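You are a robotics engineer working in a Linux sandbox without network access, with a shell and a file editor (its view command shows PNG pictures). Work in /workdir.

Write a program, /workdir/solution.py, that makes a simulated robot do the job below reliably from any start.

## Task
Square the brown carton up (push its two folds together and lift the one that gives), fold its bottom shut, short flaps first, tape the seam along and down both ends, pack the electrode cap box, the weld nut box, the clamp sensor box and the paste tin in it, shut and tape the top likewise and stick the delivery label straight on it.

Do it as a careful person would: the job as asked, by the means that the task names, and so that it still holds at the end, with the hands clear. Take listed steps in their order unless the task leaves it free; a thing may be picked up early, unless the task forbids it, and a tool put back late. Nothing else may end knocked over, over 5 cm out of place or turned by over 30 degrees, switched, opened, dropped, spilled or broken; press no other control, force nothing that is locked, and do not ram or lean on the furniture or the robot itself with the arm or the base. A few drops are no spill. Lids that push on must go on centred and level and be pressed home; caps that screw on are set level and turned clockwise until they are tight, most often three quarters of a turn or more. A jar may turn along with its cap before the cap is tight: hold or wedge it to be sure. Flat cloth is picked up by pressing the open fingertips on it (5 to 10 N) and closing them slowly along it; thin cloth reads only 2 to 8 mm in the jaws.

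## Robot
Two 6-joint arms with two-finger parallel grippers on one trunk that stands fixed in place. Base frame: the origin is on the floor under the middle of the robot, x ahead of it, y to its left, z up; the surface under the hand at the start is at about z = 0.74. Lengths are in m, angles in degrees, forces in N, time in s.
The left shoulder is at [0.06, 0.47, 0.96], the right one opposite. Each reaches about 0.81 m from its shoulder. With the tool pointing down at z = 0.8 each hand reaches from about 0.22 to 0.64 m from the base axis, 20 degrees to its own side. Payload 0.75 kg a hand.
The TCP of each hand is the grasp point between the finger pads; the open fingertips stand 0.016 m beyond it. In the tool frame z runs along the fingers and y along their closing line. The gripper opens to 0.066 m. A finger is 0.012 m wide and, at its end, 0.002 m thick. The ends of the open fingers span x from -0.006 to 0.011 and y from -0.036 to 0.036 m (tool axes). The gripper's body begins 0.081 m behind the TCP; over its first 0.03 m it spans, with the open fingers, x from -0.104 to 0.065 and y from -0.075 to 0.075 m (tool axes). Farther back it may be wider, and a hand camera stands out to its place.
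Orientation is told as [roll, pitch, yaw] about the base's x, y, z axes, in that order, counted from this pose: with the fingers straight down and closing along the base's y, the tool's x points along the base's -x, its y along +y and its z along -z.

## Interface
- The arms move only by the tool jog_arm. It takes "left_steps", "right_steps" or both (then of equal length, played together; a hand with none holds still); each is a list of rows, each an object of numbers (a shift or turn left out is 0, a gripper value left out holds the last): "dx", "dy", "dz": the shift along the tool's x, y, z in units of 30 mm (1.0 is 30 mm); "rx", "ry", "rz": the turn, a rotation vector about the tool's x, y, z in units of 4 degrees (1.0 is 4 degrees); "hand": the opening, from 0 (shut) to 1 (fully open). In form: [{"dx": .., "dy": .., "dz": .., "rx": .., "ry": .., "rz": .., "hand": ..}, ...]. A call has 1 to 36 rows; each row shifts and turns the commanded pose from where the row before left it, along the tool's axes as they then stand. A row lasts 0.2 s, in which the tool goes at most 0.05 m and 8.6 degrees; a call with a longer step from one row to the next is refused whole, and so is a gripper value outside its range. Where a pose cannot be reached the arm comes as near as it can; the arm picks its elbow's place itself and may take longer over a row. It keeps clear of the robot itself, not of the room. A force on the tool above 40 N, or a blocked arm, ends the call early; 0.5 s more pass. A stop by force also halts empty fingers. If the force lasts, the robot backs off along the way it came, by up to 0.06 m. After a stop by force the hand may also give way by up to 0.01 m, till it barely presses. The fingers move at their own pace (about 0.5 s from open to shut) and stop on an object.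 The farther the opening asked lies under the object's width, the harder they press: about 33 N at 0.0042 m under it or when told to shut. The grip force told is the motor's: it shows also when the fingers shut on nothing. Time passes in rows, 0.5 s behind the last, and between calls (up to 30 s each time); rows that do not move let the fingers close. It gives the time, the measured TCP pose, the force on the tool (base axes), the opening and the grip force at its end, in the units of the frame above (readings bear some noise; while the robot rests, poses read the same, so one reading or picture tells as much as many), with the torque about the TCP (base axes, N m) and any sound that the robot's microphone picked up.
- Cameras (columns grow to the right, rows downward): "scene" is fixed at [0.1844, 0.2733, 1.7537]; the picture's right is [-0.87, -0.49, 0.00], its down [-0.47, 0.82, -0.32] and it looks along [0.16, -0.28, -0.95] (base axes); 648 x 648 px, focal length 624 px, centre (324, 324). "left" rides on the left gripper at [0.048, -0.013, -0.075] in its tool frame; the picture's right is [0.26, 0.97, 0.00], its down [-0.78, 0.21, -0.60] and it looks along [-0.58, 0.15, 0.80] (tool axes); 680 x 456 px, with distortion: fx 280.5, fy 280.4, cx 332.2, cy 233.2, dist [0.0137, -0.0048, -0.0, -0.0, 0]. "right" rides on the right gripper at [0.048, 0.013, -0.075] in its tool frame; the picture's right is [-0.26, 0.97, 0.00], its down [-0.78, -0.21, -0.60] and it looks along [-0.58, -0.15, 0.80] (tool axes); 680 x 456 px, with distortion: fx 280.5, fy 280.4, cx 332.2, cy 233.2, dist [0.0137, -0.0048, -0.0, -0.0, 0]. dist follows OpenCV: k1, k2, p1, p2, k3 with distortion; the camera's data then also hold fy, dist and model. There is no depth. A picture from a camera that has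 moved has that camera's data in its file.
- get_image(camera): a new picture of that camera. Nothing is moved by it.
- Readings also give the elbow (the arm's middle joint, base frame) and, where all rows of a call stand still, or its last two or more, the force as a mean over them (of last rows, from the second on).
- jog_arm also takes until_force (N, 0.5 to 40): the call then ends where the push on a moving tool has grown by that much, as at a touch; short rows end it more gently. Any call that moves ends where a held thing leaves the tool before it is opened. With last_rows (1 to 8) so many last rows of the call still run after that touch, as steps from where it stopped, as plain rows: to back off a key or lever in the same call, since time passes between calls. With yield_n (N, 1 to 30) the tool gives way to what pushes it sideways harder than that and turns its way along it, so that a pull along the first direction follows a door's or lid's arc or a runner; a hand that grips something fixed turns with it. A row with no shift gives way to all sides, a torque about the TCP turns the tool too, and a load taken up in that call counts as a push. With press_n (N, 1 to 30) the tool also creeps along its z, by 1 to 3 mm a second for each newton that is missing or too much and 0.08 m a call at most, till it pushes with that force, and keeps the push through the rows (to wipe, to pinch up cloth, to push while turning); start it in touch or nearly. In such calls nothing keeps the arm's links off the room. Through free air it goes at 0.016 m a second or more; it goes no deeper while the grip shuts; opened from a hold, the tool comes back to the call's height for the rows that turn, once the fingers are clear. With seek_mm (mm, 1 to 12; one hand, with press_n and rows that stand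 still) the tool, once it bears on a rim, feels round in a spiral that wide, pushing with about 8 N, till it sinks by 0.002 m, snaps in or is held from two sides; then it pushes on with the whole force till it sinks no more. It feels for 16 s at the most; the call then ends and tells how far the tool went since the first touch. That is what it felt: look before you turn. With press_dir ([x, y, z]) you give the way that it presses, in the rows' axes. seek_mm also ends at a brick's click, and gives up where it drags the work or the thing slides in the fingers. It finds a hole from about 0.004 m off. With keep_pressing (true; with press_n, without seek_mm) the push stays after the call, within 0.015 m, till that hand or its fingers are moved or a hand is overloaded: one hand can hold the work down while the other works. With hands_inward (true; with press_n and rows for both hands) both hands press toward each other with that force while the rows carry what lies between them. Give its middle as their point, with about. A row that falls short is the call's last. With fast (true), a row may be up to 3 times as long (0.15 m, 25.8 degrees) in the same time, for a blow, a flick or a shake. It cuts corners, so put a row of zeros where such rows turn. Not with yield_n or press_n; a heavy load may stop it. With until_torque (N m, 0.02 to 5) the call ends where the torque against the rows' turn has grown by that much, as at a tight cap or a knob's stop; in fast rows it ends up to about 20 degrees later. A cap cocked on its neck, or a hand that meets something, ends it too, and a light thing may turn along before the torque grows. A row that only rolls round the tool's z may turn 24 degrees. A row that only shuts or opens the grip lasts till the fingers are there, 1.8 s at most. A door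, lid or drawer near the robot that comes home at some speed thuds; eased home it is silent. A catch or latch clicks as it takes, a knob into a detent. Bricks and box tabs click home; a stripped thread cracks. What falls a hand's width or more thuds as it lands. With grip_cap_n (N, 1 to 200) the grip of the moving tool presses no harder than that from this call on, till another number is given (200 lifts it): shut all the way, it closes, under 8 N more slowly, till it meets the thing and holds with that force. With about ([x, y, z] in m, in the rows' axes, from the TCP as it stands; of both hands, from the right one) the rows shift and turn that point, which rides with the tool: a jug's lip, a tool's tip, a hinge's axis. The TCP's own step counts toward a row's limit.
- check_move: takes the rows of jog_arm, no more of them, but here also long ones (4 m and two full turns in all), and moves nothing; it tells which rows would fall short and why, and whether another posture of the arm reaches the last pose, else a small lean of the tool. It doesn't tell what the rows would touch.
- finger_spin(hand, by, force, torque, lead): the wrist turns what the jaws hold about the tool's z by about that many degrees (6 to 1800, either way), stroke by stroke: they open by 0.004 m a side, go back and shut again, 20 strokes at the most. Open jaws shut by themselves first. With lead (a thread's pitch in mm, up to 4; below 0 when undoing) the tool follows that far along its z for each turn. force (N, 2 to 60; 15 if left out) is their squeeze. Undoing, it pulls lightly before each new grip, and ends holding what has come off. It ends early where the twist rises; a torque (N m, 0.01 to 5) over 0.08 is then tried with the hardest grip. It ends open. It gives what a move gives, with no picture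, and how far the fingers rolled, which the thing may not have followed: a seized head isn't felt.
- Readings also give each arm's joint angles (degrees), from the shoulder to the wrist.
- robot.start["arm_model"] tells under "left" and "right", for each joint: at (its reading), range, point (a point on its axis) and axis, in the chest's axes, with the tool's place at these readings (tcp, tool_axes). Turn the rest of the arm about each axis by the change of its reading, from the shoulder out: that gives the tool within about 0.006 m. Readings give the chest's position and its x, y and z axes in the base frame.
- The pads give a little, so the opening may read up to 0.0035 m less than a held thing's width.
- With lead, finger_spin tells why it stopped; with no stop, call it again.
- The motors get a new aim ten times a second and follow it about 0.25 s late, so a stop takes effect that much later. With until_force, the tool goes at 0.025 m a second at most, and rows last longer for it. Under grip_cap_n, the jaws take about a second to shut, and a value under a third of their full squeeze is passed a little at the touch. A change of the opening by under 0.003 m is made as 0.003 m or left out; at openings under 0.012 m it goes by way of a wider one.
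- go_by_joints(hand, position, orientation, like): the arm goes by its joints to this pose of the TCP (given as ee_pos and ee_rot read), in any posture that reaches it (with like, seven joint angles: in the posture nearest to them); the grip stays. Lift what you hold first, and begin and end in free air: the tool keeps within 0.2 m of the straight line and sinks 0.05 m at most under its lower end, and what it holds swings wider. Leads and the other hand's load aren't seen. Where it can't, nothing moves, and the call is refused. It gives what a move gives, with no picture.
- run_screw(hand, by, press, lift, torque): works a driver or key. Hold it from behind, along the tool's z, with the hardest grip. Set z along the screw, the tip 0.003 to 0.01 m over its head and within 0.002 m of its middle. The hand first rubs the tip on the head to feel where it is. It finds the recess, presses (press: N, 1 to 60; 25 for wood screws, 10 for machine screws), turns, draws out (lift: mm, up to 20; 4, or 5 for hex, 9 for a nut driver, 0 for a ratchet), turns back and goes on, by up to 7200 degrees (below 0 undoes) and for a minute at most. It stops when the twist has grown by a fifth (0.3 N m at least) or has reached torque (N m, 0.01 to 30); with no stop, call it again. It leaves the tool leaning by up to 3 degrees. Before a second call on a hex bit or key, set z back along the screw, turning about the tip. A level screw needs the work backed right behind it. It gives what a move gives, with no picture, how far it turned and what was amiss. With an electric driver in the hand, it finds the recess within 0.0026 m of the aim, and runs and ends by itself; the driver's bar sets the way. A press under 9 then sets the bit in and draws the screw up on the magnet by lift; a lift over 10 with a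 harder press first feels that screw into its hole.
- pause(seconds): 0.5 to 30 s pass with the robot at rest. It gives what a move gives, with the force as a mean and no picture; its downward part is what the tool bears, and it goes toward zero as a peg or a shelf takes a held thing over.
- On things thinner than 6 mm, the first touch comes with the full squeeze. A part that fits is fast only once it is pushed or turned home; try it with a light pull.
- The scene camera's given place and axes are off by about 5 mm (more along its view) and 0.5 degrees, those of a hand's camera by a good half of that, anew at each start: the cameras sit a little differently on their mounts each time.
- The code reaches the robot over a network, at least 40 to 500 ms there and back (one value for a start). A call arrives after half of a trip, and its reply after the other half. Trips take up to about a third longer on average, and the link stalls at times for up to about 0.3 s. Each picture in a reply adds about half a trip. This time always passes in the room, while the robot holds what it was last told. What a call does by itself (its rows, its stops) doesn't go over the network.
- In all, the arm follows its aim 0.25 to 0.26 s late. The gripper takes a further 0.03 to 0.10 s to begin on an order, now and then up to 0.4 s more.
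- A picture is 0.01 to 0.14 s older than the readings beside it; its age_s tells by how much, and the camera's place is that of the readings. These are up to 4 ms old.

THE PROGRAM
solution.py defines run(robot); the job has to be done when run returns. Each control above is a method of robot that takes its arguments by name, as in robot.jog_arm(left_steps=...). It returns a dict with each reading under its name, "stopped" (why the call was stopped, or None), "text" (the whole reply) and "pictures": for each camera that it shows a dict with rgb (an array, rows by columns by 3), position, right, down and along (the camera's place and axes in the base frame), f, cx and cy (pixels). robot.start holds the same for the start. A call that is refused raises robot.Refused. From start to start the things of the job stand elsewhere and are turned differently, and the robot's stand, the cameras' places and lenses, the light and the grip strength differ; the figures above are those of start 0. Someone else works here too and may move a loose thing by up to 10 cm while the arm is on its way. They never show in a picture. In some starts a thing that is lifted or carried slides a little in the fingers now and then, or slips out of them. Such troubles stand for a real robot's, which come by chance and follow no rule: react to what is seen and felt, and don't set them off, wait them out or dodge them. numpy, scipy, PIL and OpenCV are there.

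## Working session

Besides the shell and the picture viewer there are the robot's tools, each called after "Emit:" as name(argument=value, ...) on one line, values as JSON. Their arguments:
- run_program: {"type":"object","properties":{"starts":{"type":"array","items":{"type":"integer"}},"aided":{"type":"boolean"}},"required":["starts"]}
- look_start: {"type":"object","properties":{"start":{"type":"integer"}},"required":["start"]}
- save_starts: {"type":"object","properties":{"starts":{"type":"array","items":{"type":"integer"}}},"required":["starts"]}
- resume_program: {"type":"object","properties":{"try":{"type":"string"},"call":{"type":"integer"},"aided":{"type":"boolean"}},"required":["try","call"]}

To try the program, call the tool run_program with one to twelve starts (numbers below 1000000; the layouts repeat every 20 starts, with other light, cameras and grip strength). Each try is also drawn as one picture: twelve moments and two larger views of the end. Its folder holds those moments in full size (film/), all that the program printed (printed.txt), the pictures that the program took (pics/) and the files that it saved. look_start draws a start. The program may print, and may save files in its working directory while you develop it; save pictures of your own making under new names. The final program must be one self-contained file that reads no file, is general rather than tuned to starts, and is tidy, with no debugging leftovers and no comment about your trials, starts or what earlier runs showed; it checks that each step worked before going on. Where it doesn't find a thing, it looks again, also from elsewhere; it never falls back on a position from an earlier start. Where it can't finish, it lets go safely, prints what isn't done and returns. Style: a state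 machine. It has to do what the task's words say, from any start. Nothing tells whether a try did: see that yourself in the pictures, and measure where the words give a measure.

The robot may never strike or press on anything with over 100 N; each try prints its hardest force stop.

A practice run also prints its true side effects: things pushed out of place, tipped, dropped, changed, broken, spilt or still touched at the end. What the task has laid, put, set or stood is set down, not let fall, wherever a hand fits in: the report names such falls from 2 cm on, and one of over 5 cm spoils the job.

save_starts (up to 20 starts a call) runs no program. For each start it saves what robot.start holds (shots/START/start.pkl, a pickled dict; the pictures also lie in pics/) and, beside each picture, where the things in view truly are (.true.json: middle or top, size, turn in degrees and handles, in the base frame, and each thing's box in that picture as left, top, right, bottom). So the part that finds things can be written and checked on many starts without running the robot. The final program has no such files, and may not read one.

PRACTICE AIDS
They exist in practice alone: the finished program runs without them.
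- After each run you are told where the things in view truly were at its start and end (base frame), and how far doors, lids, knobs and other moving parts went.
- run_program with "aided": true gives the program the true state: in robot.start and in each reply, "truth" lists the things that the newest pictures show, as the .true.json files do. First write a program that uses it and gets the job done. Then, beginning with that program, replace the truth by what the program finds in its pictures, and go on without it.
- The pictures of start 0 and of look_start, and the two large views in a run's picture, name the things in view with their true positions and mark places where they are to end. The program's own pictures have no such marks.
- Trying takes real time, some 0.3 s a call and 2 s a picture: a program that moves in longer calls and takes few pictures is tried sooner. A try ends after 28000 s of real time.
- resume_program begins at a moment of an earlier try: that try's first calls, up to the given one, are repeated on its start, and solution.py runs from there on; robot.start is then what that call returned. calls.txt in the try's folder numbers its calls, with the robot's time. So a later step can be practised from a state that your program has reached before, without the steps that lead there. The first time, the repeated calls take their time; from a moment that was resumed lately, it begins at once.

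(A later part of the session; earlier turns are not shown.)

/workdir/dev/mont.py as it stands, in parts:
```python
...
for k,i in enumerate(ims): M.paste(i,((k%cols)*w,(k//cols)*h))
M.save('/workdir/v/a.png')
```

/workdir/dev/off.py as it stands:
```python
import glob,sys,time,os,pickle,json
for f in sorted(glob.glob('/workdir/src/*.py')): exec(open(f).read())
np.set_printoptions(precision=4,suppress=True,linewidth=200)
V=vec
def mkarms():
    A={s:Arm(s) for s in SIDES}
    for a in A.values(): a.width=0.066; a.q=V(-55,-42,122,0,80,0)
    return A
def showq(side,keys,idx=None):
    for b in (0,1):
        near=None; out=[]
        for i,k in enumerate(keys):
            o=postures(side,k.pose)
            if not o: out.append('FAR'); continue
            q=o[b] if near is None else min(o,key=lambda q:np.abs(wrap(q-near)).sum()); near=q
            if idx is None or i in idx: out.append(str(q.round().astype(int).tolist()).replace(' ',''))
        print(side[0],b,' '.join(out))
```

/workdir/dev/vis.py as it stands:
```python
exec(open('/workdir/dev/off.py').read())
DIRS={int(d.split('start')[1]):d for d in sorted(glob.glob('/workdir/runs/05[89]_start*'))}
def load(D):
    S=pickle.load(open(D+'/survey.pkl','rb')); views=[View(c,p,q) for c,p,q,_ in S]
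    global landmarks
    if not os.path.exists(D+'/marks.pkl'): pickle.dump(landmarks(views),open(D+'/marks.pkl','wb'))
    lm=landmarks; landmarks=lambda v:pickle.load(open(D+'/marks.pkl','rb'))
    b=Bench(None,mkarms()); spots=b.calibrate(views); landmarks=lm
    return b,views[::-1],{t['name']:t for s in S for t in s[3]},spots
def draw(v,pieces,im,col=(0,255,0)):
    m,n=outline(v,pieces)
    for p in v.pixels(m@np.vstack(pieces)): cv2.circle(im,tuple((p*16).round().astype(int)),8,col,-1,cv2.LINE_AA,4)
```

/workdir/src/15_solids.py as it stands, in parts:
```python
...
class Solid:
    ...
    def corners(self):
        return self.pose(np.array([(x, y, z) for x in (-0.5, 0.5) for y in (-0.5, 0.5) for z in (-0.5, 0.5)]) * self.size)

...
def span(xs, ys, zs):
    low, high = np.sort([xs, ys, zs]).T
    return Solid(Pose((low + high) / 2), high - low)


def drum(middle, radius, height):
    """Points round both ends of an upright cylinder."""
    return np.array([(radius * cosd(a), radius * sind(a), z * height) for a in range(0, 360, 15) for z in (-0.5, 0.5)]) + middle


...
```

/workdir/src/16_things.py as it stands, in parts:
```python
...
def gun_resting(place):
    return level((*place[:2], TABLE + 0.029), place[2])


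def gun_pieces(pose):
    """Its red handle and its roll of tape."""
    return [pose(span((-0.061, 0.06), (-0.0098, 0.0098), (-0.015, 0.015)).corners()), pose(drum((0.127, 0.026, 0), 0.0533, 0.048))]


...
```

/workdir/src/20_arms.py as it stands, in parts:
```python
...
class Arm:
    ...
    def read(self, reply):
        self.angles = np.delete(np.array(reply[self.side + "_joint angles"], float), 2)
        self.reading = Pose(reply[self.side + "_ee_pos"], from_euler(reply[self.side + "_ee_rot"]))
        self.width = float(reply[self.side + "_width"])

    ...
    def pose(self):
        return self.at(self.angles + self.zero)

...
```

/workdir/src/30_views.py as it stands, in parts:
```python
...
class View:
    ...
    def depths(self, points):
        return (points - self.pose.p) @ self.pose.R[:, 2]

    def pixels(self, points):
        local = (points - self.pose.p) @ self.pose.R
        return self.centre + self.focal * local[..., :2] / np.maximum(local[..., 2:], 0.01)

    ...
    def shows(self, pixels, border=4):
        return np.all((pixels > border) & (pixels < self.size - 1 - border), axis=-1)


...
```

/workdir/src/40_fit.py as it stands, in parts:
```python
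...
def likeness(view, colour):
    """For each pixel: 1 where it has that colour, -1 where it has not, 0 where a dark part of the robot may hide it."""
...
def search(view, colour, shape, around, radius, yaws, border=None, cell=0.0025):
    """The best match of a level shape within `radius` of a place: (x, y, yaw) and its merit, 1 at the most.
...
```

View /workdir/start0/pics/000_scene.png

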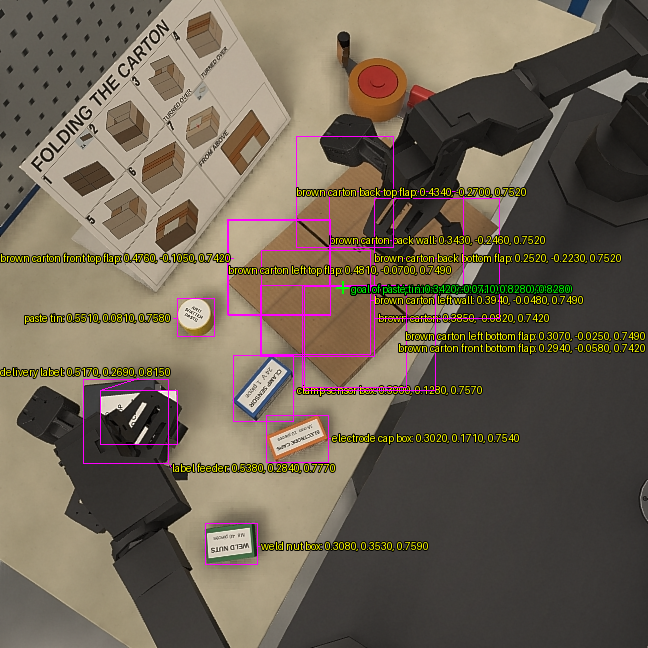

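```bash
cd /workdir/dev; for i in 17 18 19 20 21 22 23 24 25 26 27; do echo "## e$i"; cat e$i.py; done; echo; cat hooks.py
```

```text
## e17
def run(robot):
    d=DA(robot,7,38)
    d.pics(); C=tcarton(d); B=C.pose; print(B.p)
    W=lambda: tcarton(d).solids()+tthings()
    def fl(n,a,r=0.065,off=0.004):
        if n=='left': return tool_at(C.flap(1,'front',a)(off,-0.075,r),B.R@turn(np.interp(a,[40,90],[25,0])*Z)@lean(n,np.interp(a,[40,90],[50,42])))
    arm=d.left; end=inverse('left',fl('left',35,off=0.02))
    stops=find_route(arm,end,Crowd(W()+FURNITURE+d.right.solids()),0.066,0.025); print(np.array(stops).round())
    path=[q for a,b in zip(stops,stops[1:]) for q in joint_steps('left',a,b,0.04,7.5)]
    for i in range(0,len(path),2):
        d.play({'left':path[i:i+2]},{'left':0}); d.st('%d %s'%(i,arm.pose(FINGERTIP).round(3)),'l')
    for a in (41,47,53,59):
        d.move(left=fl('left',a)); d.st(a,'l')
    d.pics('a','sl')
## e18
def run(robot):
    d=DA(robot,7,38)
    d.pics(); C=tcarton(d); B=C.pose; print(B.p)
    W=lambda: tcarton(d).solids()+tthings()
    def bk(a,out=0,be=20):
        F=C.flap(1,'back',a); z=cosd(be)*B.R[:,1]-sind(be)*F.R[:,2]
        return Pose(F(0,-0.115,0.066)-out*z,axes_zy(z,F.R[:,0]))
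    d.travel('right',bk(0,0.05),W(),0.04); d.move(right=bk(0),step=0.012); d.st('pre'); d.grip('right',0); d.st('grip %.4f'%d.right.width)
    for a0,a1 in ((0,25),(25,50),(50,75)):
        d.move(right=[bk(a) for a in np.linspace(a0,a1,5)[1:]],pushes={'right':-4*Z}); d.st(a1)
    R=B.R@lean('left',42); yy=0.085
    def fl(a,r,off=0.004): return tool_at(C.flap(1,'front',a)(off,-yy,r),R,V(0,-0.034,0.016))
    d.travel('left',fl(35,0.068,0.025),W(),0.066); d.st('pre')
    d.move(left=[fl(a,np.interp(a,[35,75],[0.068,0.056])) for a in np.linspace(35,75,8)],step=0.01,pushes={'left':V(2,0,-8)}); d.st('75')
    d.pics('a','sl')
    d.grip('right',0.012); d.move(right=bk(75,0.05),step=0.012); d.st('rel')
    d.move(left=tool_at(B(0,yy,0.055),R),step=0.004,pushes={'left':V(0,0,-18)}); d.st('shut'); d.pics('b','slr')
    G=level((0.285,-0.599,0.769),10)@Pose((0.043,0,-0.011),DOWN)
    d.travel('right',G+Z*0.07,W(),0.046); d.move(right=G,step=0.012); d.grip('right',0); print(d.right.width)
    d.right.carried=[p.moved(GRIP.inverse()) for p in GUN_PARTS]; d.right.load=(0.4,(-0.07,0.01,0))
    d.move(right=G+Z*0.12,step=0.015); d.st('lifted'); d.pics()
    d.travel('right',gunat(B(0,-0.155,0.01),B.R[:,1],0)@GRIP,tcarton(d).solids()+tthings()[:5]+tthings()[6:]); d.st('there'); d.pics('c','slr'); print(d.T.get('red tape gun'))
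## e19
def run(robot):
    d=DA(robot,7,41)
    d.pics(); B=frame(d); print(B.p); GR=tgrip(d); t=B.R[:,1]
    d.right.point=GR.inverse()(ROLLER)
    def go(L,f,**k): d.move(right=[gunat(B(0,y,z),t,psi)@GR for y,z,psi in L],about=d.right.point,pushes={'right':B.R@V(0,*f)},**k)
    go([(-0.15,0.005,0)],(0,0),step=0.01); d.st('pre'); GR=tgrip(d)
    go([(-0.136,0.005,0)],(0,0),step=0.005); go([(-0.136,0.005,0)],(7,0),rows=3); d.st('touch'); d.pics('a','sl'); names(d)
    go([(-0.136,0.053,0)],(7,0),step=0.008); d.st('up'); d.pics('b','sl'); names(d)
    for a in (30,60,90): go([(-0.124-0.012*cosd(a),0.053+0.012*sind(a),a/3)],(7*cosd(a),-8*sind(a)),rows=2)
    d.st('corner')
    go([(-0.06,0.065,30)],(0,-10),step=0.01); d.st('top'); d.pics('c','slr'); names(d); GR=tgrip(d)
## e20
def run(robot):
    d=DA(robot,7,42)
    d.pics(); B=frame(d); t=B.R[:,1]; S={}; d.right.carried=[p.moved(GRIP.inverse()) for p in GUN_PARTS]
    def cal():
        d.pics(); g=d.T['red tape gun']; h=np.array(g['handles'][0]); c=np.array(g['centre']); T=d.right.pose
        w=np.cross(c-h,T.R[:,1]); R=axes_zx(w,c-h)@turn(-10.5*Z); P=Pose(h,R).inverse()@T
        print('   grip',P.p,rotvec(P.R@DOWN.T).round(1),'roller',B.inverse()(Pose(h,R)(ROLLER)),'w %.4f'%d.right.width); S['G']=P; d.right.point=P.inverse()(ROLLER)
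    def go(L,f,**k): d.move(right=[gunat(B(0,y,z),t,psi)@S['G'] for y,z,psi in L],about=d.right.point,pushes={'right':B.R@V(0,*f)},**k)
    cal()
    go([(-0.085,0.065,0)],(0,-8)); d.st('psi0','r'); cal()
    go([(-0.04,0.065,-5)],(2,-8),step=0.008); d.st('-4','r'); cal()
    go([(0.02,0.065,-5)],(2,-8),step=0.008); d.st('2','r'); cal()
    d.move(left=d.left.goal+V(0,0.03,0.02),pushes={'left':0*Z},step=0.006); d.st('free','r')
    cam=V(0.26,0.06,1.0); zz=unit(B(0,0.12,0.04)-cam)
    W=tcarton(d).solids()+tthings()[:5]; d.travel('left',lookq(d,'left',V(0.21,0.09,0.96),B(0,0.13,0.04),W),W,0.066); d.pics('a','sl')
    for y in (0.06,0.1,0.124):
        go([(y,0.065,-5)],(2,-10),step=0.008); d.st(y,'r')
    cal(); d.pics('b','sl')
## e21
def run(robot):
    d=DA(robot,7,43)
    d.pics(); B=frame(d); g=TG(d,B); g.cal()
    W=tcarton(d).solids()+tthings()[:5]
    H=lambda z: tool_at(B(0.066,0.09,0.053+z),B.R@turn(-33*Z)@lean('left',66,-85))
    d.travel('left',H(0.025),W,0,0.015); d.move(left=H(0.003),step=0.006,pushes={'left':-15*Z}); d.st('hold','l')
    def rl(): return '%s c%.3f'%((B.inverse()(d.right.pose(d.right.point))*1000).round(),d.right.clearance(d.right.q,Crowd(d.left.solids()),0.02))
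    g.go([(0.124,0.065,0)],(1,-7),step=0.01); d.st('edge','r')
    g.go([(0.135,0.06,30),(0.143,0.052,60)],(0,-2)); d.st('corner %s'%rl(),'r')
    g.go([(0.143,0.036,60)],(0,-2),step=0.005); d.st('gap %s'%rl(),'r')
    g.go([(0.136,0.036,60)],(-3,-2),step=0.003); d.st('in %s'%rl(),'r')
    for z in (0.025,0.01,-0.005):
        g.go([(0.136,z,60)],(-3,-2),step=0.005); d.st('down %s'%rl(),'r')
    g.cal(0)
    for psi in (50,44,38,32,26):
        n=max(0,-(0.012+0.012*cosd(psi-90)+0.026*sind(psi-90)))
        g.go([(0.136+n,-0.005,psi)],(-3,-2),swing=3); d.st('%d %s'%(psi,rl()),'r')
    g.cal(0); d.pics('b','s')
## e22
def run(robot):
    d=DA(robot,7,48)
    d.pics(); B=frame(d); g=TG(d,B); g.cal()
    W=tcarton(d).solids()+tthings()[:5]
    d.move(left=d.left.goal+V(0.0,0.04,0.03),step=0.01,pushes={'left':0*Z})
    d.travel('left',lookq(d,'left',V(0.47,0.11,0.93),B(0,0.13,0.02),W),W,0.04,0.015); d.pics('a','l')
    g.go([(0.19,0.0,30)],(0,0),step=0.008); d.st('out'); d.pics('b','sl')
    g.go([(0.19,0.1,10)],(0,0),step=0.012); d.st('up'); d.pics('c','sl')
## e23
def run(robot):
    d=DA(robot,7,48)
    d.pics(); B=frame(d); g=TG(d,B); g.cal()
    def rl(): return '%s'%((B.inverse()(d.right.pose(d.right.point))*1000).round())
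    g.go([(0.136,0.044,64)],(-8,-2),step=0.003); d.st('in %s'%rl(),'r')
    for z in (0.03,0.015,0.0):
        g.go([(0.136,z,64)],(-8,-2),step=0.008); d.st('down %s'%rl(),'r')
    g.cal(0)
    for psi in (54,46,38,30,22):
        n=max(0,-(0.012+0.012*cosd(psi-90)+0.026*sind(psi-90)))
        g.go([(0.136+n,0.0,psi)],(-8,-2),swing=4); d.st('%d %s'%(psi,rl()),'r')
    g.go([(0.136+n,-0.02,psi)],(-8,-2),step=0.008); d.st('%d %s'%(psi,rl()),'r')
    g.cal(0); d.pics('b','s')
## e24
def run(robot):
    d=DA(robot,7,43)
    d.pics(); B=frame(d); g=TG(d,B); g.cal(); W=tcarton(d).solids()+tthings()[:5]
    def rl(): return '%s'%((B.inverse()(d.right.pose(d.right.point))*1000).round())
    d.travel('left',lookq(d,'left',V(0.19,-0.04,0.955),B(0,0.05,0.06),W,0.05),W,0.05,0.015)
    y=0.03
    for k,psi in enumerate((-15,-25,-33,-41)):
        g.go([(y,0.065,psi)],(1,-7),swing=4); d.st('psi %d %s'%(psi,rl()),'r'); y+=0.018
        g.go([(y,0.065,psi)],(1,-7),step=0.009); d.st('  moved %s'%rl(),'r'); d.pics('abcd'[k],'l')
    g.cal(0)
    g.go([(y,0.09,psi)],(0,0),step=0.009); d.pics('e','l');g.go([(y,0.11,0)],(0,0)); d.pics('f','ls')
## e25
def run(robot):
    d=DA(robot,7,51); d.flaps=False
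    d.pics(); B=frame(d); g=TG(d,B); g.cal(); W=tcarton(d).solids()+tthings()[:5]
    def rl(): return '%s'%((B.inverse()(d.right.pose(d.right.point))*1000).round())
    g.go([(0.145,0.0,55)],(0,0),step=0.004); d.st(rl())
    d.move(left=d.left.goal,rows=2,pushes={'left':0*Z}); d.st('rel')
    for k in range(3): d.move(left=d.left.goal+Z*0.01,step=0.008); d.st('lift')
    d.pics('a','s')
    arm=d.left; end=lookq(d,'left',V(0.47,0.11,0.93),B(0,0.13,0.02),W)
    stops=find_route(arm,end,Crowd(W+FURNITURE+d.right.solids()),0.0,0.015); print(np.array(stops).round())
    path=[q for a,b in zip(stops,stops[1:]) for q in joint_steps('left',a,b,0.04,7.5)]
    for i in range(0,len(path),3):
        d.play({'left':path[i:i+3]}); d.st('%d %s'%(i,arm.pose(FINGERTIP).round(3)),'l')
## e26
def run(robot):
    d=DA(robot,7,51); d.flaps=False
    d.pics(); B=frame(d); g=TG(d,B); g.cal(); W=tcarton(d).solids()+tthings()[:5]
    def rl(): return '%s'%((B.inverse()(d.right.pose(d.right.point))*1000).round())
    print(d.left.width)
    for L in ((0.142,-0.005,55),(0.142,-0.025,55),(0.142,-0.045,55),(0.144,-0.06,52),(0.17,-0.04,40),(0.2,-0.02,30),(0.22,0.03,10),(0.24,0.07,0),(0.26,0.11,-10),(0.28,0.15,-20),(0.30,0.19,-20)):
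        g.go([L],(0,0),step=0.008); d.st(rl(),'r')
    d.pics('a','s')
## e27
def run(robot):
    d=DA(robot,7,41); d.flaps=False
    d.pics(); B=frame(d); g=TG(d,B); g.cal(); print(B.p,heading(B.R[:,0]))
    def rl(): return '%s q%s'%((B.inverse()(d.right.pose(d.right.point))*1000).round(),d.right.q.round())
    psi=-5
    g.go([(-0.15,0.004,psi)],(0,0),step=0.01)
    g.go([(-0.136,0.004,psi)],(0,0),step=0.005)
    g.go([(-0.136,0.004,psi)],(8,0),rows=4); d.st('psi %d '%psi+rl(),'r')
    g.go([(-0.136,0.056,psi)],(8,0),step=0.004); d.st('psi %d '%psi+rl(),'r')
    g.go([(-0.124-0.012*cosd(a),0.0535+0.012*sind(a),psi) for a in (30,60,90)],(2,-8),step=0.004); d.st('psi %d '%psi+rl(),'r')
    g.go([(-0.05,0.0655,psi)],(2,-8),step=0.008); d.st('psi %d '%psi+rl(),'r')
    g.go([(-0.05,0.08,psi),(-0.03,0.10,psi)],(0,0),step=0.008); d.st('psi %d '%psi+rl(),'r')
    d.pics('a','sr')



import pickle,copy,glob,json
np.set_printoptions(precision=4,suppress=True,linewidth=200)
V=vec
ZERO={7:{'left':V(-0.3,0.1,0.1,0.7,0.7,-0.2),'right':V(-0.9,-0.1,0.2,2.9,0.4,-3.6)},5:{'left':V(-1.3,-0.7,0,5.1,0.1,-1.3),'right':V(-0.5,-0.4,0.1,0.4,1.5,-1.8)}}
class DA(Arms):
    flaps=True
    def __init__(s,robot,start,frm=None):
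        s.T={}; s.wl=[]; s.hist=[]; s.mem={}; Arms.__init__(s,robot)
        for a in SIDES: s[a].zero=ZERO[start][a]; s[a].take_measured()
        if frm:
            s.hist=[h for h in pickle.load(open(glob.glob('/workdir/runs/%03d_start%d/state.pkl'%(frm,start))[0],'rb')) if h[0]<=robot.start['time']+1e-6]
            for a in SIDES:
                for k,v in s.hist[-1][1][a].items(): setattr(s[a],k,Pose(*v) if k=='sent' else copy.deepcopy(v))
            s.mem=copy.deepcopy(s.hist[-1][2])
        else:
            for a in SIDES: s.anchor(a)
    def keep(s):
        s.hist.append(copy.deepcopy((s.reply['time'],{a:dict(sent=(s[a].sent.p,s[a].sent.R),q=s[a].q,lead=s[a].lead,trim=s[a].trim,load=s[a].load,push=s[a].push,point=s[a].point) for a in SIDES},s.mem))); pickle.dump(s.hist,open('state.pkl','wb'))
    def tr(s,r):
        if 'truth' in r: s.T={t['name'].replace('brown carton ',''):t for t in r['truth']}; s.mem['T']={**s.mem.get('T',{}),**s.T}
    def note(s,r):
        Arms.note(s,r); s.tr(r)
        t=[l for l in r.get('text','').split('\n') if l and not l.startswith(('left_','right_','chest','time','truth')) and 'allow a turn' not in l and 'stops so far' not in l]
        if t and r is not s.robot.start: print('  NOTE',' | '.join(t)[:300])
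    def play(s,*a,**k):
        r=Arms.play(s,*a,**k); s.keep()
        for n in SIDES: s.wl.append((n,(s[n].sent.p,s[n].sent.R),s[n].angles,s[n].force,np.array(s.reply[n+'_wrist_torque']),s[n].q-s[n].zero,s[n].lead))
        pickle.dump(s.wl,open('wl.pkl','wb')); return r
    def anchor(s,a): Arms.anchor(s,a); s.keep()
    def pics(s,n=None,cams='s'):
        for c in('scene','right','left'):
            if c[0] in cams:
                r=s.robot.get_image(camera=c); s.tr(r); p=r['pictures'][c]
                if n:
                    cv2.imwrite('%s_%s.png'%(n,c[0]),p['rgb'][:,:,::-1]); pickle.dump((p,{k:v for k,v in s.reply.items() if k not in('pictures','text')},r.get('truth')),open('%s_%s.pkl'%(n,c[0]),'wb'))
    def box(s):
        for a,b in (('left wall','right wall'),('brown carton','back wall')):
            if a in s.T and b in s.T: return (np.array(s.T[a]['centre'])+s.T[b]['centre'])/2
    def st(s,tag='',arms='lr'):
        t='%s t%.0f'%(tag,s.reply['time'])
        for a in SIDES:
            if a[0] in arms: t+=' %s e%s r%s F%s'%(a[0].upper(),((s[a].pose.p-s[a].goal.p)*1000).round().astype(int).tolist(),rotvec(s[a].pose.R@s[a].goal.R.T).round().astype(int).tolist(),s[a].force.round().astype(int).tolist())
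        c=s.T.get('brown carton',{}); b=s.box(); t+=' box%s %s %s'%(None if b is None else (b*1000).round().astype(int).tolist(),c.get('yaw'),c.get('tilt'))
        for k,u in sorted(s.T.items() if s.flaps else []):
            if 'now' in u and abs(u['now'])>1.5 and k!='back wall' and not(k=='right wall' and 'left wall' in s.T): w=k.split(); t+=' %s%s:%.0f'%({'back':'K'}.get(w[0],w[0][0].upper()),w[1][0],u['now'])
        print(t.replace(', ',','))
def lean(side,t,roll=0):
    s=SIDES[side]; return axes_zx(V(0,s*sind(t),-cosd(t)),V(0,-s*cosd(t),-sind(t)))@turn(roll*Z)
def frame(d):
    T=d.T
    if 'left wall' in T and 'right wall' in T:
        l,r=np.array(T['left wall']['centre']),np.array(T['right wall']['centre']); return level((l+r)/2,heading(l-r)-90)
    l,r=np.array(T['back wall']['centre']),np.array(T['brown carton']['centre']); return level((l+r)/2,heading(l-r))
def tcarton(d,end='bottom'):
    "upright carton from truth"
    B=frame(d); T=d.T; fl={}
    for e,nm in ((1,end),(-1,'top' if end=='bottom' else 'bottom')):
        for w in WALLS:
            w2=w if end=='bottom' or w in('left','right') else {'front':'back','back':'front'}[w]
            fl[e,w]=T.get('%s %s flap'%(w2,nm),{}).get('now',d.mem.get('fl',{}).get((nm,w2),0)); d.mem.setdefault('fl',{})[nm,w2]=fl[e,w]
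    sp=d.mem['T']['left wall']['now']
    return Carton(B,sp if end=='bottom' else 180-sp,fl)
def tthings():
    t=[Solid(level(c,y),s) for c,s,y in (((.25,.025,.754),(.088,.04,.028),-2),((.396,.162,.759),(.07,.048,.038),2),((.404,.024,.757),(.095,.045,.034),56),((.276,.214,.758),(.056,.056,.037),0),((.51,.075,.778),(.15,.118,.076),0))]
    G=level((.285,-.599,.74),10)
    return t+[span((-.06,.25),(-.045,.085),(0,.056)).moved(G),span((.57,.8),(-.55,0),(.74,.85)),span((.66,.8),(-.55,0),(.74,1.0))]
GUN_PARTS=[span((-0.06,0.08),(-0.014,0.014),(-0.018,0.018)),span((0.073,0.181),(-0.026,0.082),(-0.03,0.026)),span((0.17,0.246),(-0.045,0.0),(-0.03,0.027))]
GRIP=Pose((0.043,0,-0.011),DOWN)@Pose(R=turn(-11*Y))
ROLLER=V(0.233,-0.0314,0.0)
def gunat(p,t,psi):
    "gun pose with roller at p"
    t=unit(t); u=-(cosd(psi)*Z+sind(psi)*t); w=-np.cross(t,Z); R=np.column_stack([u,np.cross(w,u),w]); return Pose(p-R@ROLLER,R)
def tgrip(d):
    "tool pose in the gun frame, from truth"
    g=d.T['red tape gun']; h=np.array(g['handles'][0]); c=np.array(g['centre']); T=d.right.pose; v=T.R[:,1]
    u=c-h; u=unit(u-v*(u@v)); G=Pose(h,np.column_stack([u,v,np.cross(u,v)])); P=G.inverse()@T
    print('grip',P.p,rotvec(P.R@DOWN.T).round(1),'v off',(c-h)@v); return P
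def names(d): print({k:(v.get('centre'),v.get('size')) for k,v in d.T.items() if 'tape' in k and 'gun' not in k})
CAM={n:Pose((0.048,s*0.013,-0.075),axes_zx(V(-0.58,-s*0.15,0.80),V(-s*0.26,0.97,0))) for n,s in SIDES.items()}
def lookq(d,n,eye,at,things,w=0.066):
    cr=Crowd(things+FURNITURE+d[other(n)].solids()); best=[]
    for roll in range(0,360,15):
        P=Pose(eye,axes_zx(at-eye,V(0.1,0.2,1))@turn(roll*Z)@turn(-14*X))@CAM[n].inverse(); q=inverse(n,P)
        if q is not None: best.append((min(d[n].clearance(q,cr,w),0.035)*1e4-np.abs(q-d[n].q).sum(),roll,q))
    return max(best)[2]
class TG:
    def __init__(s,d,B): s.d=d; s.B=B; d.right.carried=[p.moved(GRIP.inverse()) for p in GUN_PARTS]
    def cal(s,use=True):
        d=s.d; d.pics(); g=d.T['red tape gun']; h=np.array(g['handles'][0]); c=np.array(g['centre']); T=d.right.pose
        w=np.cross(c-h,T.R[:,1]); R=axes_zx(w,c-h)@turn(-10.5*Z); P=Pose(h,R).inverse()@T
        print('   grip',P.p,rotvec(P.R@DOWN.T).round(1),'roller',s.B.inverse()(Pose(h,R)(ROLLER)),'w %.4f'%d.right.width)
        if use: s.G=P; d.right.point=P.inverse()(ROLLER)
    def at(s,y,z,psi): return gunat(s.B(0,y,z),s.B.R[:,1],psi)@s.G
    def go(s,L,f,**k): s.d.move(right=[s.at(*l) for l in L],about=s.d.right.point,pushes={'right':s.B.R@V(0,*f)},**k)
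```

```bash
cd /workdir/dev; for i in 10 11 12 13 14 15 16; do echo "## e$i"; cat e$i.py; done; ls ../runs | tr '\n' ' '
```

```text
## e10
def run(robot):
    d=Dev(robot); rng=np.random.default_rng(2); log=[]
    qc={a:ikn(a,*d.cmd[a],d.q(a)) for a in SG}
    def notes(r,tag):
        t=[l for l in r['text'].split('\n') if not l.startswith(('left_','right_','chest','time','truth')) and 'allow a turn' not in l]
        if t: print(tag,t)
    def absolute(a):
        p,R=fk(a,qc[a])[:2]; t0=d.last['time']
        r=robot.go_by_joints(hand=a,position=p.tolist(),orientation=torpy(R).tolist(),like=np.insert(qc[a],2,0).tolist()); q0=d.q(a); d.take(r); notes(r,'gbj'); print(a,'dt',r['time']-t0,(d.q(a)-q0).round(1),(d.q(a)-qc[a]).round(1)); d.cmd[a]=(p,R)
    def move(T):
        paths={}
        for a,q in T.items(): paths[a]=jpath(a,qc[a],q)
        n=max(map(len,paths.values()))
        r=d.play({a:P+[P[-1]]*(n-len(P)) for a,P in paths.items()}); notes(r,len(log)//2)
        for a in T: log.append((a,qc[a].copy(),T[a].copy(),d.q(a),d.F(a),r['stopped'])); qc[a]=T[a]
    for a in SG: absolute(a)
    for ph in (0,1):
        yl,yr=((0.15,0.35),(-0.3,-0.1)) if ph==0 else ((-0.15,0.05),(-0.6,-0.45))
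        for k in range(8):
            T={}
            for a,yy in (('left',yl),('right',yr)):
                while True:
                    p=V(rng.uniform(.3,.45),rng.uniform(*yy),rng.uniform(.9,1.02)); R=rot(Z,rng.uniform(-15,15))@side(SG[a],rng.uniform(10,80))@rot(Z,rng.uniform(-80,80))
                    q=ikn(a,p,R,qc[a])
                    if q is not None and 25<q[4]<100 and q[2]>35 and abs(q[3])<130 and abs(q[5])<145 and q[1]<55: break
                T[a]=q
            move(T)
            for s in (2,2,0.6): move({a:qc[a]+rng.choice([-1,1],6)*s*rng.uniform(0.7,1.3,6)*V(1,1,1,2,2,2) for a in SG})
    for a in SG: print((d.q(a)-qc[a]).round(1)); absolute(a)
    pickle.dump(log,open('log.pkl','wb'))
## e11
def run(robot):
    d=DA(robot,7)
    d.pics(); h=0.122
    c=d.box(); g=c+Z*0.025
    def both(g,gap,roll=0):
        return dict(left=tool_at(g+Y*(h+gap/1000),lean('left',50,70)),right=tool_at(g-Y*(h+gap/1000),turn((roll-90)*Y)@lean('right',78,180)))
    op={'left':0,'right':0.055}
    d.travel(**both(g+Z*0.07,40),openings=op)
    d.move(**both(g,25),step=0.02,openings=op); d.pics()
    d.move(**both(g,2),step=0.006); d.st('touch')
    d.move(**both(g,2),rows=4,pushes={'left':-14*Y,'right':14*Y}); d.st('sq')
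    g=V(0.36,-0.19,0.94)
    d.move(**both(g,2),step=0.01); d.st('up')
    for a in (30,60,90):
        d.move(**both(g,2,a),swing=5); d.st(a)
    d.pics('a')
    g[2]=0.877
    d.move(**both(g,2,90),step=0.008); d.pics(); d.st('down')
    d.move(**both(g,2,90),rows=3,pushes={'left':0*Y,'right':0*Y})
    d.move(**both(g,30,90),step=0.006); d.pics('b','srl'); d.st('free')
    for k,u in d.T.items():
        if 'wall' in k or 'flap' in k or k=='brown carton': print(k,u.get('centre'),u.get('size'),u.get('now'))
## e12
def run(robot):
    d=DA(robot,7,30)
    d.pics(); B=frame(d); print(B.p)
    def fl(a,r=0.06,off=0.003):
        o={}
        for n,s in SIDES.items():
            p=V(0,-s*0.122,0.047)+r*V(0,s*sind(a),cosd(a))+off*V(0,-s*cosd(a),sind(a))
            o[n]=B@tool_at(p,lean(n,np.interp(a,[0,90,130],[60,40,32])))
        return o
    def arc(a0,a1):
        A=np.linspace(a0,a1,int(abs(a1-a0)/7)+2)[1:]
        d.move(**{n:[fl(a)[n] for a in A] for n in SIDES})
    d.travel(**fl(0,0.07,0.06),openings={'left':0,'right':0}); d.move(**fl(0,off=0.008),step=0.015); d.st('before')
    for a0,a1 in ((0,20),(20,45),(45,90)): arc(a0,a1); d.st(a1)
    for top in (110,130,None):
        arc(90,15); d.st('back'); arc(15,90)
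        if top: arc(90,top); d.st(top); arc(top,90)
    arc(90,15); d.move(**fl(15,0.08,0.06)); d.pics('c','s'); d.st('end')
## e13
def run(robot):
    d=DA(robot,7,31)
    d.pics(); B=frame(d); print(B.p)
    def fl(a,r=0.062,off=0.004):
        o={}
        for n,s in SIDES.items():
            p=V(s*0.087,0,0.0505)+r*V(-s*sind(a),0,cosd(a))+off*V(s*cosd(a),0,sind(a))
            o[n]=B@tool_at(p,turn(np.interp(a,[0,90],[30,20])*Z)@lean(n,np.interp(a,[0,90],[58,50])))
        return o
    def push(a,f): return {n:B.R@V(-s*cosd(a),0,-sind(a))*f for n,s in SIDES.items()}
    def arc(a0,a1,f):
        A=np.linspace(a0,a1,int(abs(a1-a0)/6)+2)[1:]
        d.move(**{n:[fl(a)[n] for a in A] for n in SIDES},pushes=push(a1,f))
    d.travel(**fl(0,0.10,0.02),openings={'left':0,'right':0}); d.move(**fl(0,off=0.012),step=0.015); d.pics('a','s');d.st('before')
    for a0,a1 in ((0,10),(10,20),(20,30),(30,45),(45,60),(60,75),(75,90)): arc(a0,a1,5); d.st(a1)
    d.pics('b','slr')
    arc(90,60,3); arc(60,20,0); d.st('back');d.pics('c','s')
## e14
def run(robot):
    d=DA(robot,7,31)
    d.pics(); B=frame(d); print(B.p)
    R=turn(15*Y)@turn(180*Z)@DOWN
    def hold(z): return B@tool_at(V(-0.012,0,0.047+z),R)
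    def fl(n,a,r=0.062,off=0.004):
        s=SIDES[n]
        p=V(s*0.087,-s*0.045*(n=='left'),0.0505)+r*V(-s*sind(a),0,cosd(a))+off*V(s*cosd(a),0,sind(a))
        return B@tool_at(p,turn(np.interp(a,[0,90],[35,25])*Z)@lean(n,np.interp(a,[0,90],[65,55])))
    def arc(n,a0,a1,f):
        A=np.linspace(a0,a1,int(abs(a1-a0)/6)+2)[1:]
        d.move(**{n:[fl(n,a) for a in A]},pushes={n:B.R@V(-SIDES[n]*cosd(a1),0,-sind(a1))*f})
    W=lambda: tcarton(d).solids()+tthings()
    d.travel('left',fl('left',0,0.062,0.04),W()); d.travel('right',hold(0.07),W(),0.066); d.move(right=hold(0.02))
    for a in (70,75,80,85,90):
        w=0.066-2*0.086*(sind(a)-sind(65))
        if d.move(right=hold(0.086*cosd(a)-0.021),rows=3,openings={'right':w}): break
        d.st('%s w%.4f/%.4f'%(a,d.right.width,w),'r')
    d.pics('a','sr')
    d.move(left=fl('left',0,off=0.01),step=0.01)
    for a0,a1 in ((0,10),(10,20),(20,35),(35,50)): arc('left',a0,a1,5); d.st(a1)
    d.pics('b','sr')
    d.grip('right',0.02); d.st('closed')
    d.move(right=hold(0.06)+V(0.015,0,0)); d.st('out')
    arc('left',50,90,6); d.st(90)
    d.travel('right',fl('right',0,off=0.03),W(),0); d.move(right=fl('right',0,off=0.01),step=0.01); d.st('pre')
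    for a0,a1 in ((0,20),(20,35),(35,50),(50,70),(70,90)): arc('right',a0,a1,5); d.st(a1)
    d.pics('c','sr')
    arc('right',90,25,0); arc('left',90,25,0); d.st('rest')
## e15
def run(robot):
    d=DA(robot,7,30)
    d.pics(); B=frame(d); print(B.p)
    W=lambda: tcarton(d).solids()+tthings()
    R0=0
    def c(a,rho,w,r=0.035,off=0.004,xp=0.053,out=0):
        o={}
        for n,s in SIDES.items():
            p=V(-(0.087-xp),-s*0.122,0.047)+r*V(0,s*sind(a),cosd(a))+off*V(0,-s*cosd(a),sind(a))+V(0,-s*out,out*0.4)
            o[n]=B@tool_at(p,lean(n,62,s*rho),V(0,-s*(w/2+0.001),0.016))
        return o
    def go(L,**k): return d.move(**{n:[o[n] for o in L] for n in SIDES},**k)
    def both(v): return {n:v for n in SIDES}
    def push(f): return {n:B.R@V(0,s*f[0],f[1]) for n,s in SIDES.items()}
    for n in SIDES: d.travel(n,c(0,0,0.066,r=0.05,off=0.03)[n],W(),0.066)
    go([c(0,0,0.066,r=0.05,off=0.008)],step=0.01); d.st('pre')
    go([c(a,0,0.066,r=np.interp(a,[0,90],[0.05,0.035])) for a in range(7,46,7)],pushes=push((4,-3))); d.st(42)
    go([c(a,0,0.066,r=np.interp(a,[0,90],[0.05,0.035])) for a in range(49,100,7)],pushes=push((0,-6))); d.st(98)
    for rho in (30,45,60,75,90): go([c(98,rho,0.066,off=0.002)],swing=5); d.st('rho%d'%rho)
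    d.pics('a','slr')
    for w in (0.055,0.045,0.035,0.028): go([c(98,90,w,off=0.002)],rows=3,openings=both(w)); d.st('w%.3f %.3f %.3f'%(w,d.left.width,d.right.width))
    d.pics('b','slr')
    go([c(98,90,0.066,off=0.002)],rows=6,openings=both([0.028,0.066])); d.st('open')
    go([c(90,90,0.066,off=0.006)],rows=2,pushes=push((0,0))); d.st('lift')
    go([c(90,90,0.066,off=0.006,out=0.09)],step=0.01); d.st('out'); d.pics('c')
## e16
def run(robot):
    d=DA(robot,7,38)
    d.pics(); C=tcarton(d); B=C.pose; print(B.p)
    W=lambda: tcarton(d).solids()+tthings()
    def fl(n,a,r=0.065,off=0.004):
        if n=='left': return tool_at(C.flap(1,'front',a)(off,-0.075,r),B.R@turn(np.interp(a,[40,90],[25,0])*Z)@lean(n,np.interp(a,[40,90],[50,42])))
        return tool_at(C.flap(1,'back',a)(off,0,r),B.R@turn(np.interp(a,[0,90],[30,20])*Z)@lean(n,np.interp(a,[0,90],[58,50])))
    def arc(n,a0,a1,f):
        A=np.linspace(a0,a1,int(abs(a1-a0)/6)+2)[1:]
        d.move(**{n:[fl(n,a) for a in A]},pushes={n:-C.flap(1,'front' if n=='left' else 'back',a1).R[:,0]*f})
    print(fl('left',90)(FINGERTIP))
    d.travel('left',fl('left',35,off=0.02),W(),0); arc('left',35,70,3); d.st(70); arc('left',70,90,14); d.st(90)
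    d.travel('right',fl('right',0,off=0.03),W(),0); d.move(right=fl('right',0,off=0.01),step=0.01); d.st('pre')
    for a0,a1 in ((0,20),(20,40),(40,65),(65,90)): arc('right',a0,a1,5+3*(a1==90)); d.st(a1)
    d.pics('a','sr')
    R=B.R@lean('left',42); p=fl('left',90)(FINGERTIP)
    d.move(left=[tool_at(p,turn(-6*sind(k*180/6)*B.R[:,1])@R,V(0,-0.044*k/12,0.016)) for k in range(1,7)],openings={'left':[0,0.044]},pushes={'left':-8*Z}); d.st('open')
    d.move(left=d.left.goal,rows=2,pushes={'left':-18*Z}); d.st('press')
    d.move(right=fl('right',90,off=0.04),pushes={'right':0*Z}); d.st('handed'); d.pics('b','slr')
    G=level((0.285,-0.599,0.769),10)@Pose((0.043,0,-0.011),DOWN)
    d.travel('right',G+Z*0.07,W(),0.046); d.move(right=G,step=0.012); d.grip('right',0); print(d.right.width)
    d.right.carried=[p.moved(GRIP.inverse()) for p in GUN_PARTS]; d.right.load=(0.4,(-0.07,0.01,0))
    d.move(right=G+Z*0.12,step=0.015); d.st('lifted')
    d.travel('right',gunat(B(0,-0.155,0.01),B.R[:,1],0)@GRIP,tcarton(d).solids()+tthings()[:5]+tthings()[6:]); d.st('there'); d.pics('c','slr'); print(d.T.get('red tape gun'))
002_start7 003_start7 004_start7 005_start4 006_start5 006_start7 007_start7 008_start7 009_start7 010_start7 011_start7 012_start7 013_start7 014_start7 015_start7 016_start7 017_start7 018_start7 019_start7 020_start7 021_start7 022_start7 023_start7 024_start3 024_start7 025_start3 026_start7 027_start7 028_start7 029_start7 030_start7 031_start7 032_start7 033_start7 034_start7 035_start7 036_start7 037_start7 038_start7 039_start7 040_start7 041_start7 042_start7 043_start7 044_start7 045_start7 046_start7 047_start7 048_start7 049_start7 050_start7 051_start7 052_start7 053_start7 054_start7 055_start7 056_start7 057_start7 058_start12 058_start17 058_start5 058_start7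 059_start0 059_start1 059_start10 059_start11 059_start2 059_start3 059_start4 059_start6 059_start8 059_start9 
```

```bash
cd /workdir; cat > dev/det5.py <<'E'
exec(open('/workdir/dev/vis.py').read())
for s in map(int,sys.argv[1:]):
    b,views,T,spots=load(DIRS[s]); t=T.get('red tape gun'); print(s,t and (t['handles'],t['yaw']))
    sh=lambda place: gun_pieces(gun_resting(place))
    for i,v in enumerate(views):
        g,m=search(v,'gun',sh,MIDDLE,EXTENT,range(0,360,10))
        if m>0.29:
            g,m2=search(v,'gun',sh,g,0.25,range(0,360,10))
            px=v.pixels(np.vstack(sh(g))[:8]); print('  ',i,v.camera,g,'%.2f %.2f'%(m,m2),v.shows(px).sum())
E
python3 dev/det5.py 1 4 11
```

```text
1 ([[0.357, -0.613, 0.769]], -8.0)
   0 scene [  0.39   -0.525 310.   ] 0.40 0.38 8
   1 left [  0.465  -0.48  270.   ] 0.68 0.72 8
   2 left [  0.465   -0.4675 270.    ] 0.49 0.47 7
   3 left [  0.685   0.015 140.   ] 0.33 0.32 8
   4 left [  0.425   -0.4925 290.    ] 0.55 0.65 8
   6 left [ 0.34  -0.705 70.   ] 0.47 0.33 8
   12 right [  1.      -0.4775 130.    ] 0.35 0.29 8
   14 right [  0.5075  -0.475  250.    ] 0.53 0.61 8
4 ([[0.335, -0.549, 0.769]], 10.0)
   0 scene [  0.37   -0.425 310.   ] 0.47 0.49 8
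   1 left [ 0.345  -0.5875 20.    ] 0.48 0.57 8
   3 left [  0.5925  -0.6125 110.    ] 0.54 0.48 8
   4 left [  0.405  -0.405 290.   ] 0.53 0.64 8
   6 left [ 0.34   -0.5625 20.    ] 0.42 0.34 8
   9 right [  0.515   -0.3775 240.    ] 0.45 0.56 8
   10 right [  0.5975  -0.435  200.    ] 0.42 0.49 8
   12 right [  1.1375  -0.3675 140.    ] 0.32 0.24 8
   14 right [  0.59    -0.5675 140.    ] 0.44 0.50 8
11 ([[0.338, -0.568, 0.769]], -1.0)
   0 scene [ 0.345 -0.57   0.   ] 0.48 0.46 2
   1 left [  0.45    -0.4325 270.    ] 0.66 0.68 8
   3 left [  0.575  -0.64  110.   ] 0.41 0.39 8
   4 left [  0.4275  -0.4325 280.    ] 0.59 0.67 8
   6 left [ 0.3275 -0.5775 10.    ] 0.49 0.57 8
   8 right [  0.8775   0.2575 230.    ] 0.30 0.26 8
   9 right [  0.5375  -0.43   230.    ] 0.30 0.37 8
   10 right [  0.5625   0.2025 250.    ] 0.29 0.28 8
   12 right [  0.895   -0.3225 150.    ] 0.37 0.28 8
   14 right [  0.4675  -0.4225 260.    ] 0.52 0.59 8
```

```bash
cd /workdir; cat > dev/det6.py <<'E'
exec(open('/workdir/dev/vis.py').read())
rows=[]
for s in map(int,sys.argv[1:]):
    b,views,T,spots=load(DIRS[s]); t=T.get('red tape gun'); G=gun_resting((*t['handles'][0][:2],t['yaw'])); row=[]
    for i,v in enumerate(views):
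        c=v.pixels(G(0.08,0,0))
        if v.depths(G.p)>0.05 and v.shows(c,-30):
            im=v.rgb.copy(); r=int(0.17*v.focal[0]/v.depths(G(0.08,0,0)))
            M=np.array([[1,0,r-c[0]],[0,1,r-c[1]]])*(100/r)
            a=cv2.warpAffine(im,M,(200,200)); l=cv2.warpAffine(((likeness(v,'red')+1)*127).astype(np.uint8),M,(200,200))
            cv2.putText(a,'%d %s'%(i,v.camera),(2,12),0,0.4,(0,255,0)); row.append(np.vstack([a,np.dstack([l]*3)]))
    row=row[:6]+[np.zeros((400,200,3),np.uint8)]*(6-len(row)); rows.append(np.hstack(row))
cv2.imwrite('/workdir/v/a.png',np.vstack(rows)[:,:,::-1])
E
python3 dev/det6.py 1 4
```

```text
(no output)
```

View /workdir/v/a.png

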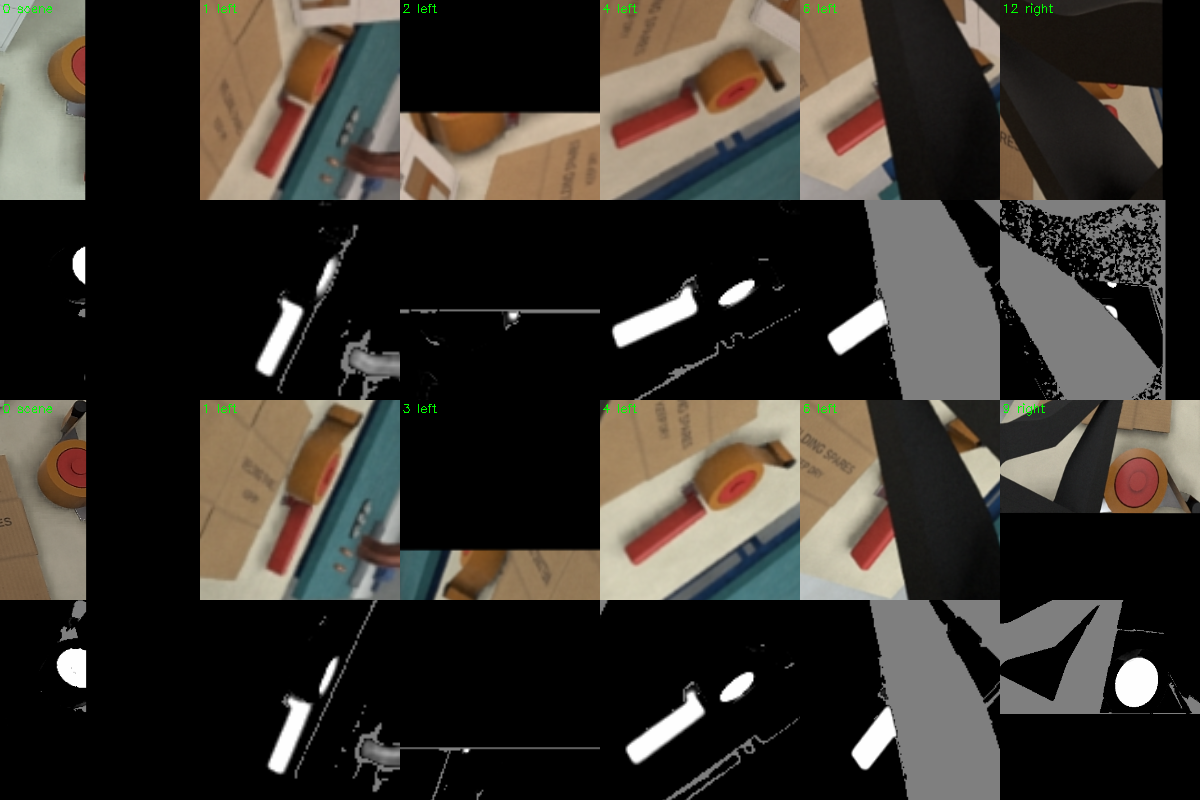

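```bash
cd /workdir; cat > dev/det7.py <<'E'
exec(open('/workdir/dev/vis.py').read())
for s in map(int,sys.argv[1:]):
    b,views,T,spots=load(DIRS[s]); t=T.get('red tape gun')
    if not t: continue
    def sh(v):
        P=gun_resting(v); return [P(span((v[3],v[4]),(-v[5],v[5]),(-v[6],v[6])).corners()),P(drum((v[7],v[8],v[9]),v[10],0))]
    v,shr=fit(views,'red',sh,[*t['handles'][0][:2],t['yaw'],-0.061,0.06,0.0098,0.015,0.127,0.026,0.026,0.032],[.01,.01,.3,.0001,.01,.003,.003,.01,.01,.005,.01],0.015)
    print(s,v[:3]-[*t['handles'][0][:2],t['yaw']],v[3:],shr.round(1))
E
python3 dev/det7.py 0 1 2 3 4 5 7 11 17
```

```text
0 [ 0.0088  0.0004 -0.1323] [-0.061   0.0667  0.0104  0.0142  0.126   0.0262  0.0267  0.0364] [1.  1.  0.  0.  1.  0.  1.  0.  0.  1.  1.  0.  0.2 0.  1. ]
1 [0.0037 0.0019 0.0007] [-0.061   0.0637  0.0108  0.0141  0.1254  0.0258  0.0246  0.035 ] [0.  0.9 0.  0.  1.  0.  1.  0.  0.  0.  0.  0.  0.3 0.  1. ]
2 [ 0.0083  0.0003 -0.0003] [-0.061   0.0665  0.0097  0.0138  0.1259  0.0284  0.0275  0.0358] [1.  0.9 0.  0.  1.  0.  1.  0.  0.  0.  0.  0.  0.8 0.  1. ]
3 [ 0.0083 -0.0135  0.0437] [-0.061   0.0452  0.0096  0.0148  0.1318  0.0408  0.029   0.0364] [1.  0.9 0.  0.  1.  0.  1.  0.  0.  1.  1.  0.  0.4 0.  1. ]
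4 [ 0.0092 -0.0133  0.02  ] [-0.061   0.0588  0.0091  0.0149  0.1312  0.0374  0.0291  0.0368] [1.  0.9 0.  0.  0.9 0.  1.  0.  0.  1.  1.  0.  0.  0.  1. ]
5 [ 0.003  -0.0011 -0.0383] [-0.061   0.061   0.0081  0.0199  0.1229  0.0259  0.0241  0.0366] [1.  0.6 0.9 0.  0.8 0.  0.  0.  0.  0.  0.  0.  0.9 0.  1. ]
7 [-0.0013 -0.0016  0.0515] [-0.061   0.0671  0.0087  0.0173  0.1269  0.0291  0.0281  0.0366] [1.  0.  0.5 0.  1.  0.  0.  0.  0.8 0.  0.5 0.  1.  0.  0.7]
11 [ 0.0045 -0.0043 -0.0089] [-0.061   0.0654  0.0129  0.013   0.1265  0.0314  0.0272  0.0356] [1.  1.  0.  0.  1.  0.  1.  0.  0.  1.  1.  0.  0.5 0.  1. ]
17 [0.0084 0.0028 0.0866] [-0.061   0.0634  0.0115  0.0147  0.1245  0.0273  0.0275  0.0368] [1.  0.9 0.9 0.  1.  0.  0.  0.  0.7 1.  0.9 1.  1.  0.  0.7]
```

```bash
cd /workdir; python3 - <<'E'
import re
s=open('src/16_things.py').read()
s=s.replace('''    """Its red handle and its roll of tape."""
    return [pose(span((-0.061, 0.06), (-0.0098, 0.0098), (-0.015, 0.015)).corners()), pose(drum((0.127, 0.026, 0), 0.0533, 0.048))]''','''    """Its red handle, and the red hub of its roll of tape."""
    return [pose(span((-0.061, 0.063), (-0.0098, 0.0098), (-0.015, 0.015)).corners()), pose(drum((0.126, 0.0265, 0.027), 0.0363, 0)[::2])]''')
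open('src/16_things.py','w').write(s)
E
cat > dev/det7.py <<'E'
exec(open('/workdir/dev/vis.py').read())
row=[]
for s in map(int,sys.argv[1:]):
    b,views,T,spots=load(DIRS[s]); t=T.get('red tape gun')
    S=pickle.load(open(DIRS[s]+'/survey.pkl','rb')); print([(u['handles'],u['yaw']) for x in S for u in x[3] if u['name']=='red tape gun'])
    G=gun_resting((*t['handles'][0][:2],t['yaw']))
    for i in (0,1,4,9,10,14):
        v=views[i]; c=v.pixels(G(0.08,0,0)); im=v.rgb.copy(); draw(v,gun_pieces(G),im); r=int(0.15*v.focal[0]/v.depths(G(0.08,0,0)))
        M=np.array([[1,0,r-c[0]],[0,1,r-c[1]]])*(130/r); row.append(cv2.warpAffine(im,M,(260,260)))
cv2.imwrite('/workdir/v/a.png',np.vstack([np.hstack(row[i:i+6]) for i in range(0,len(row),6)])[:,:,::-1])
E
python3 dev/det7.py 3 4
```

```text
[([[0.362, -0.596, 0.769]], 5.0), ([[0.362, -0.596, 0.769]], 5.0), ([[0.362, -0.596, 0.769]], 5.0), ([[0.362, -0.596, 0.769]], 5.0), ([[0.362, -0.596, 0.769]], 5.0), ([[0.362, -0.596, 0.769]], 5.0), ([[0.362, -0.596, 0.769]], 5.0), ([[0.362, -0.596, 0.769]], 5.0), ([[0.362, -0.596, 0.769]], 5.0), ([[0.362, -0.596, 0.769]], 5.0)]
[([[0.335, -0.549, 0.769]], 10.0), ([[0.335, -0.549, 0.769]], 10.0), ([[0.335, -0.549, 0.769]], 10.0), ([[0.335, -0.549, 0.769]], 10.0), ([[0.335, -0.549, 0.769]], 10.0), ([[0.335, -0.549, 0.769]], 10.0), ([[0.335, -0.549, 0.769]], 10.0), ([[0.335, -0.549, 0.769]], 10.0), ([[0.335, -0.549, 0.769]], 10.0)]
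```

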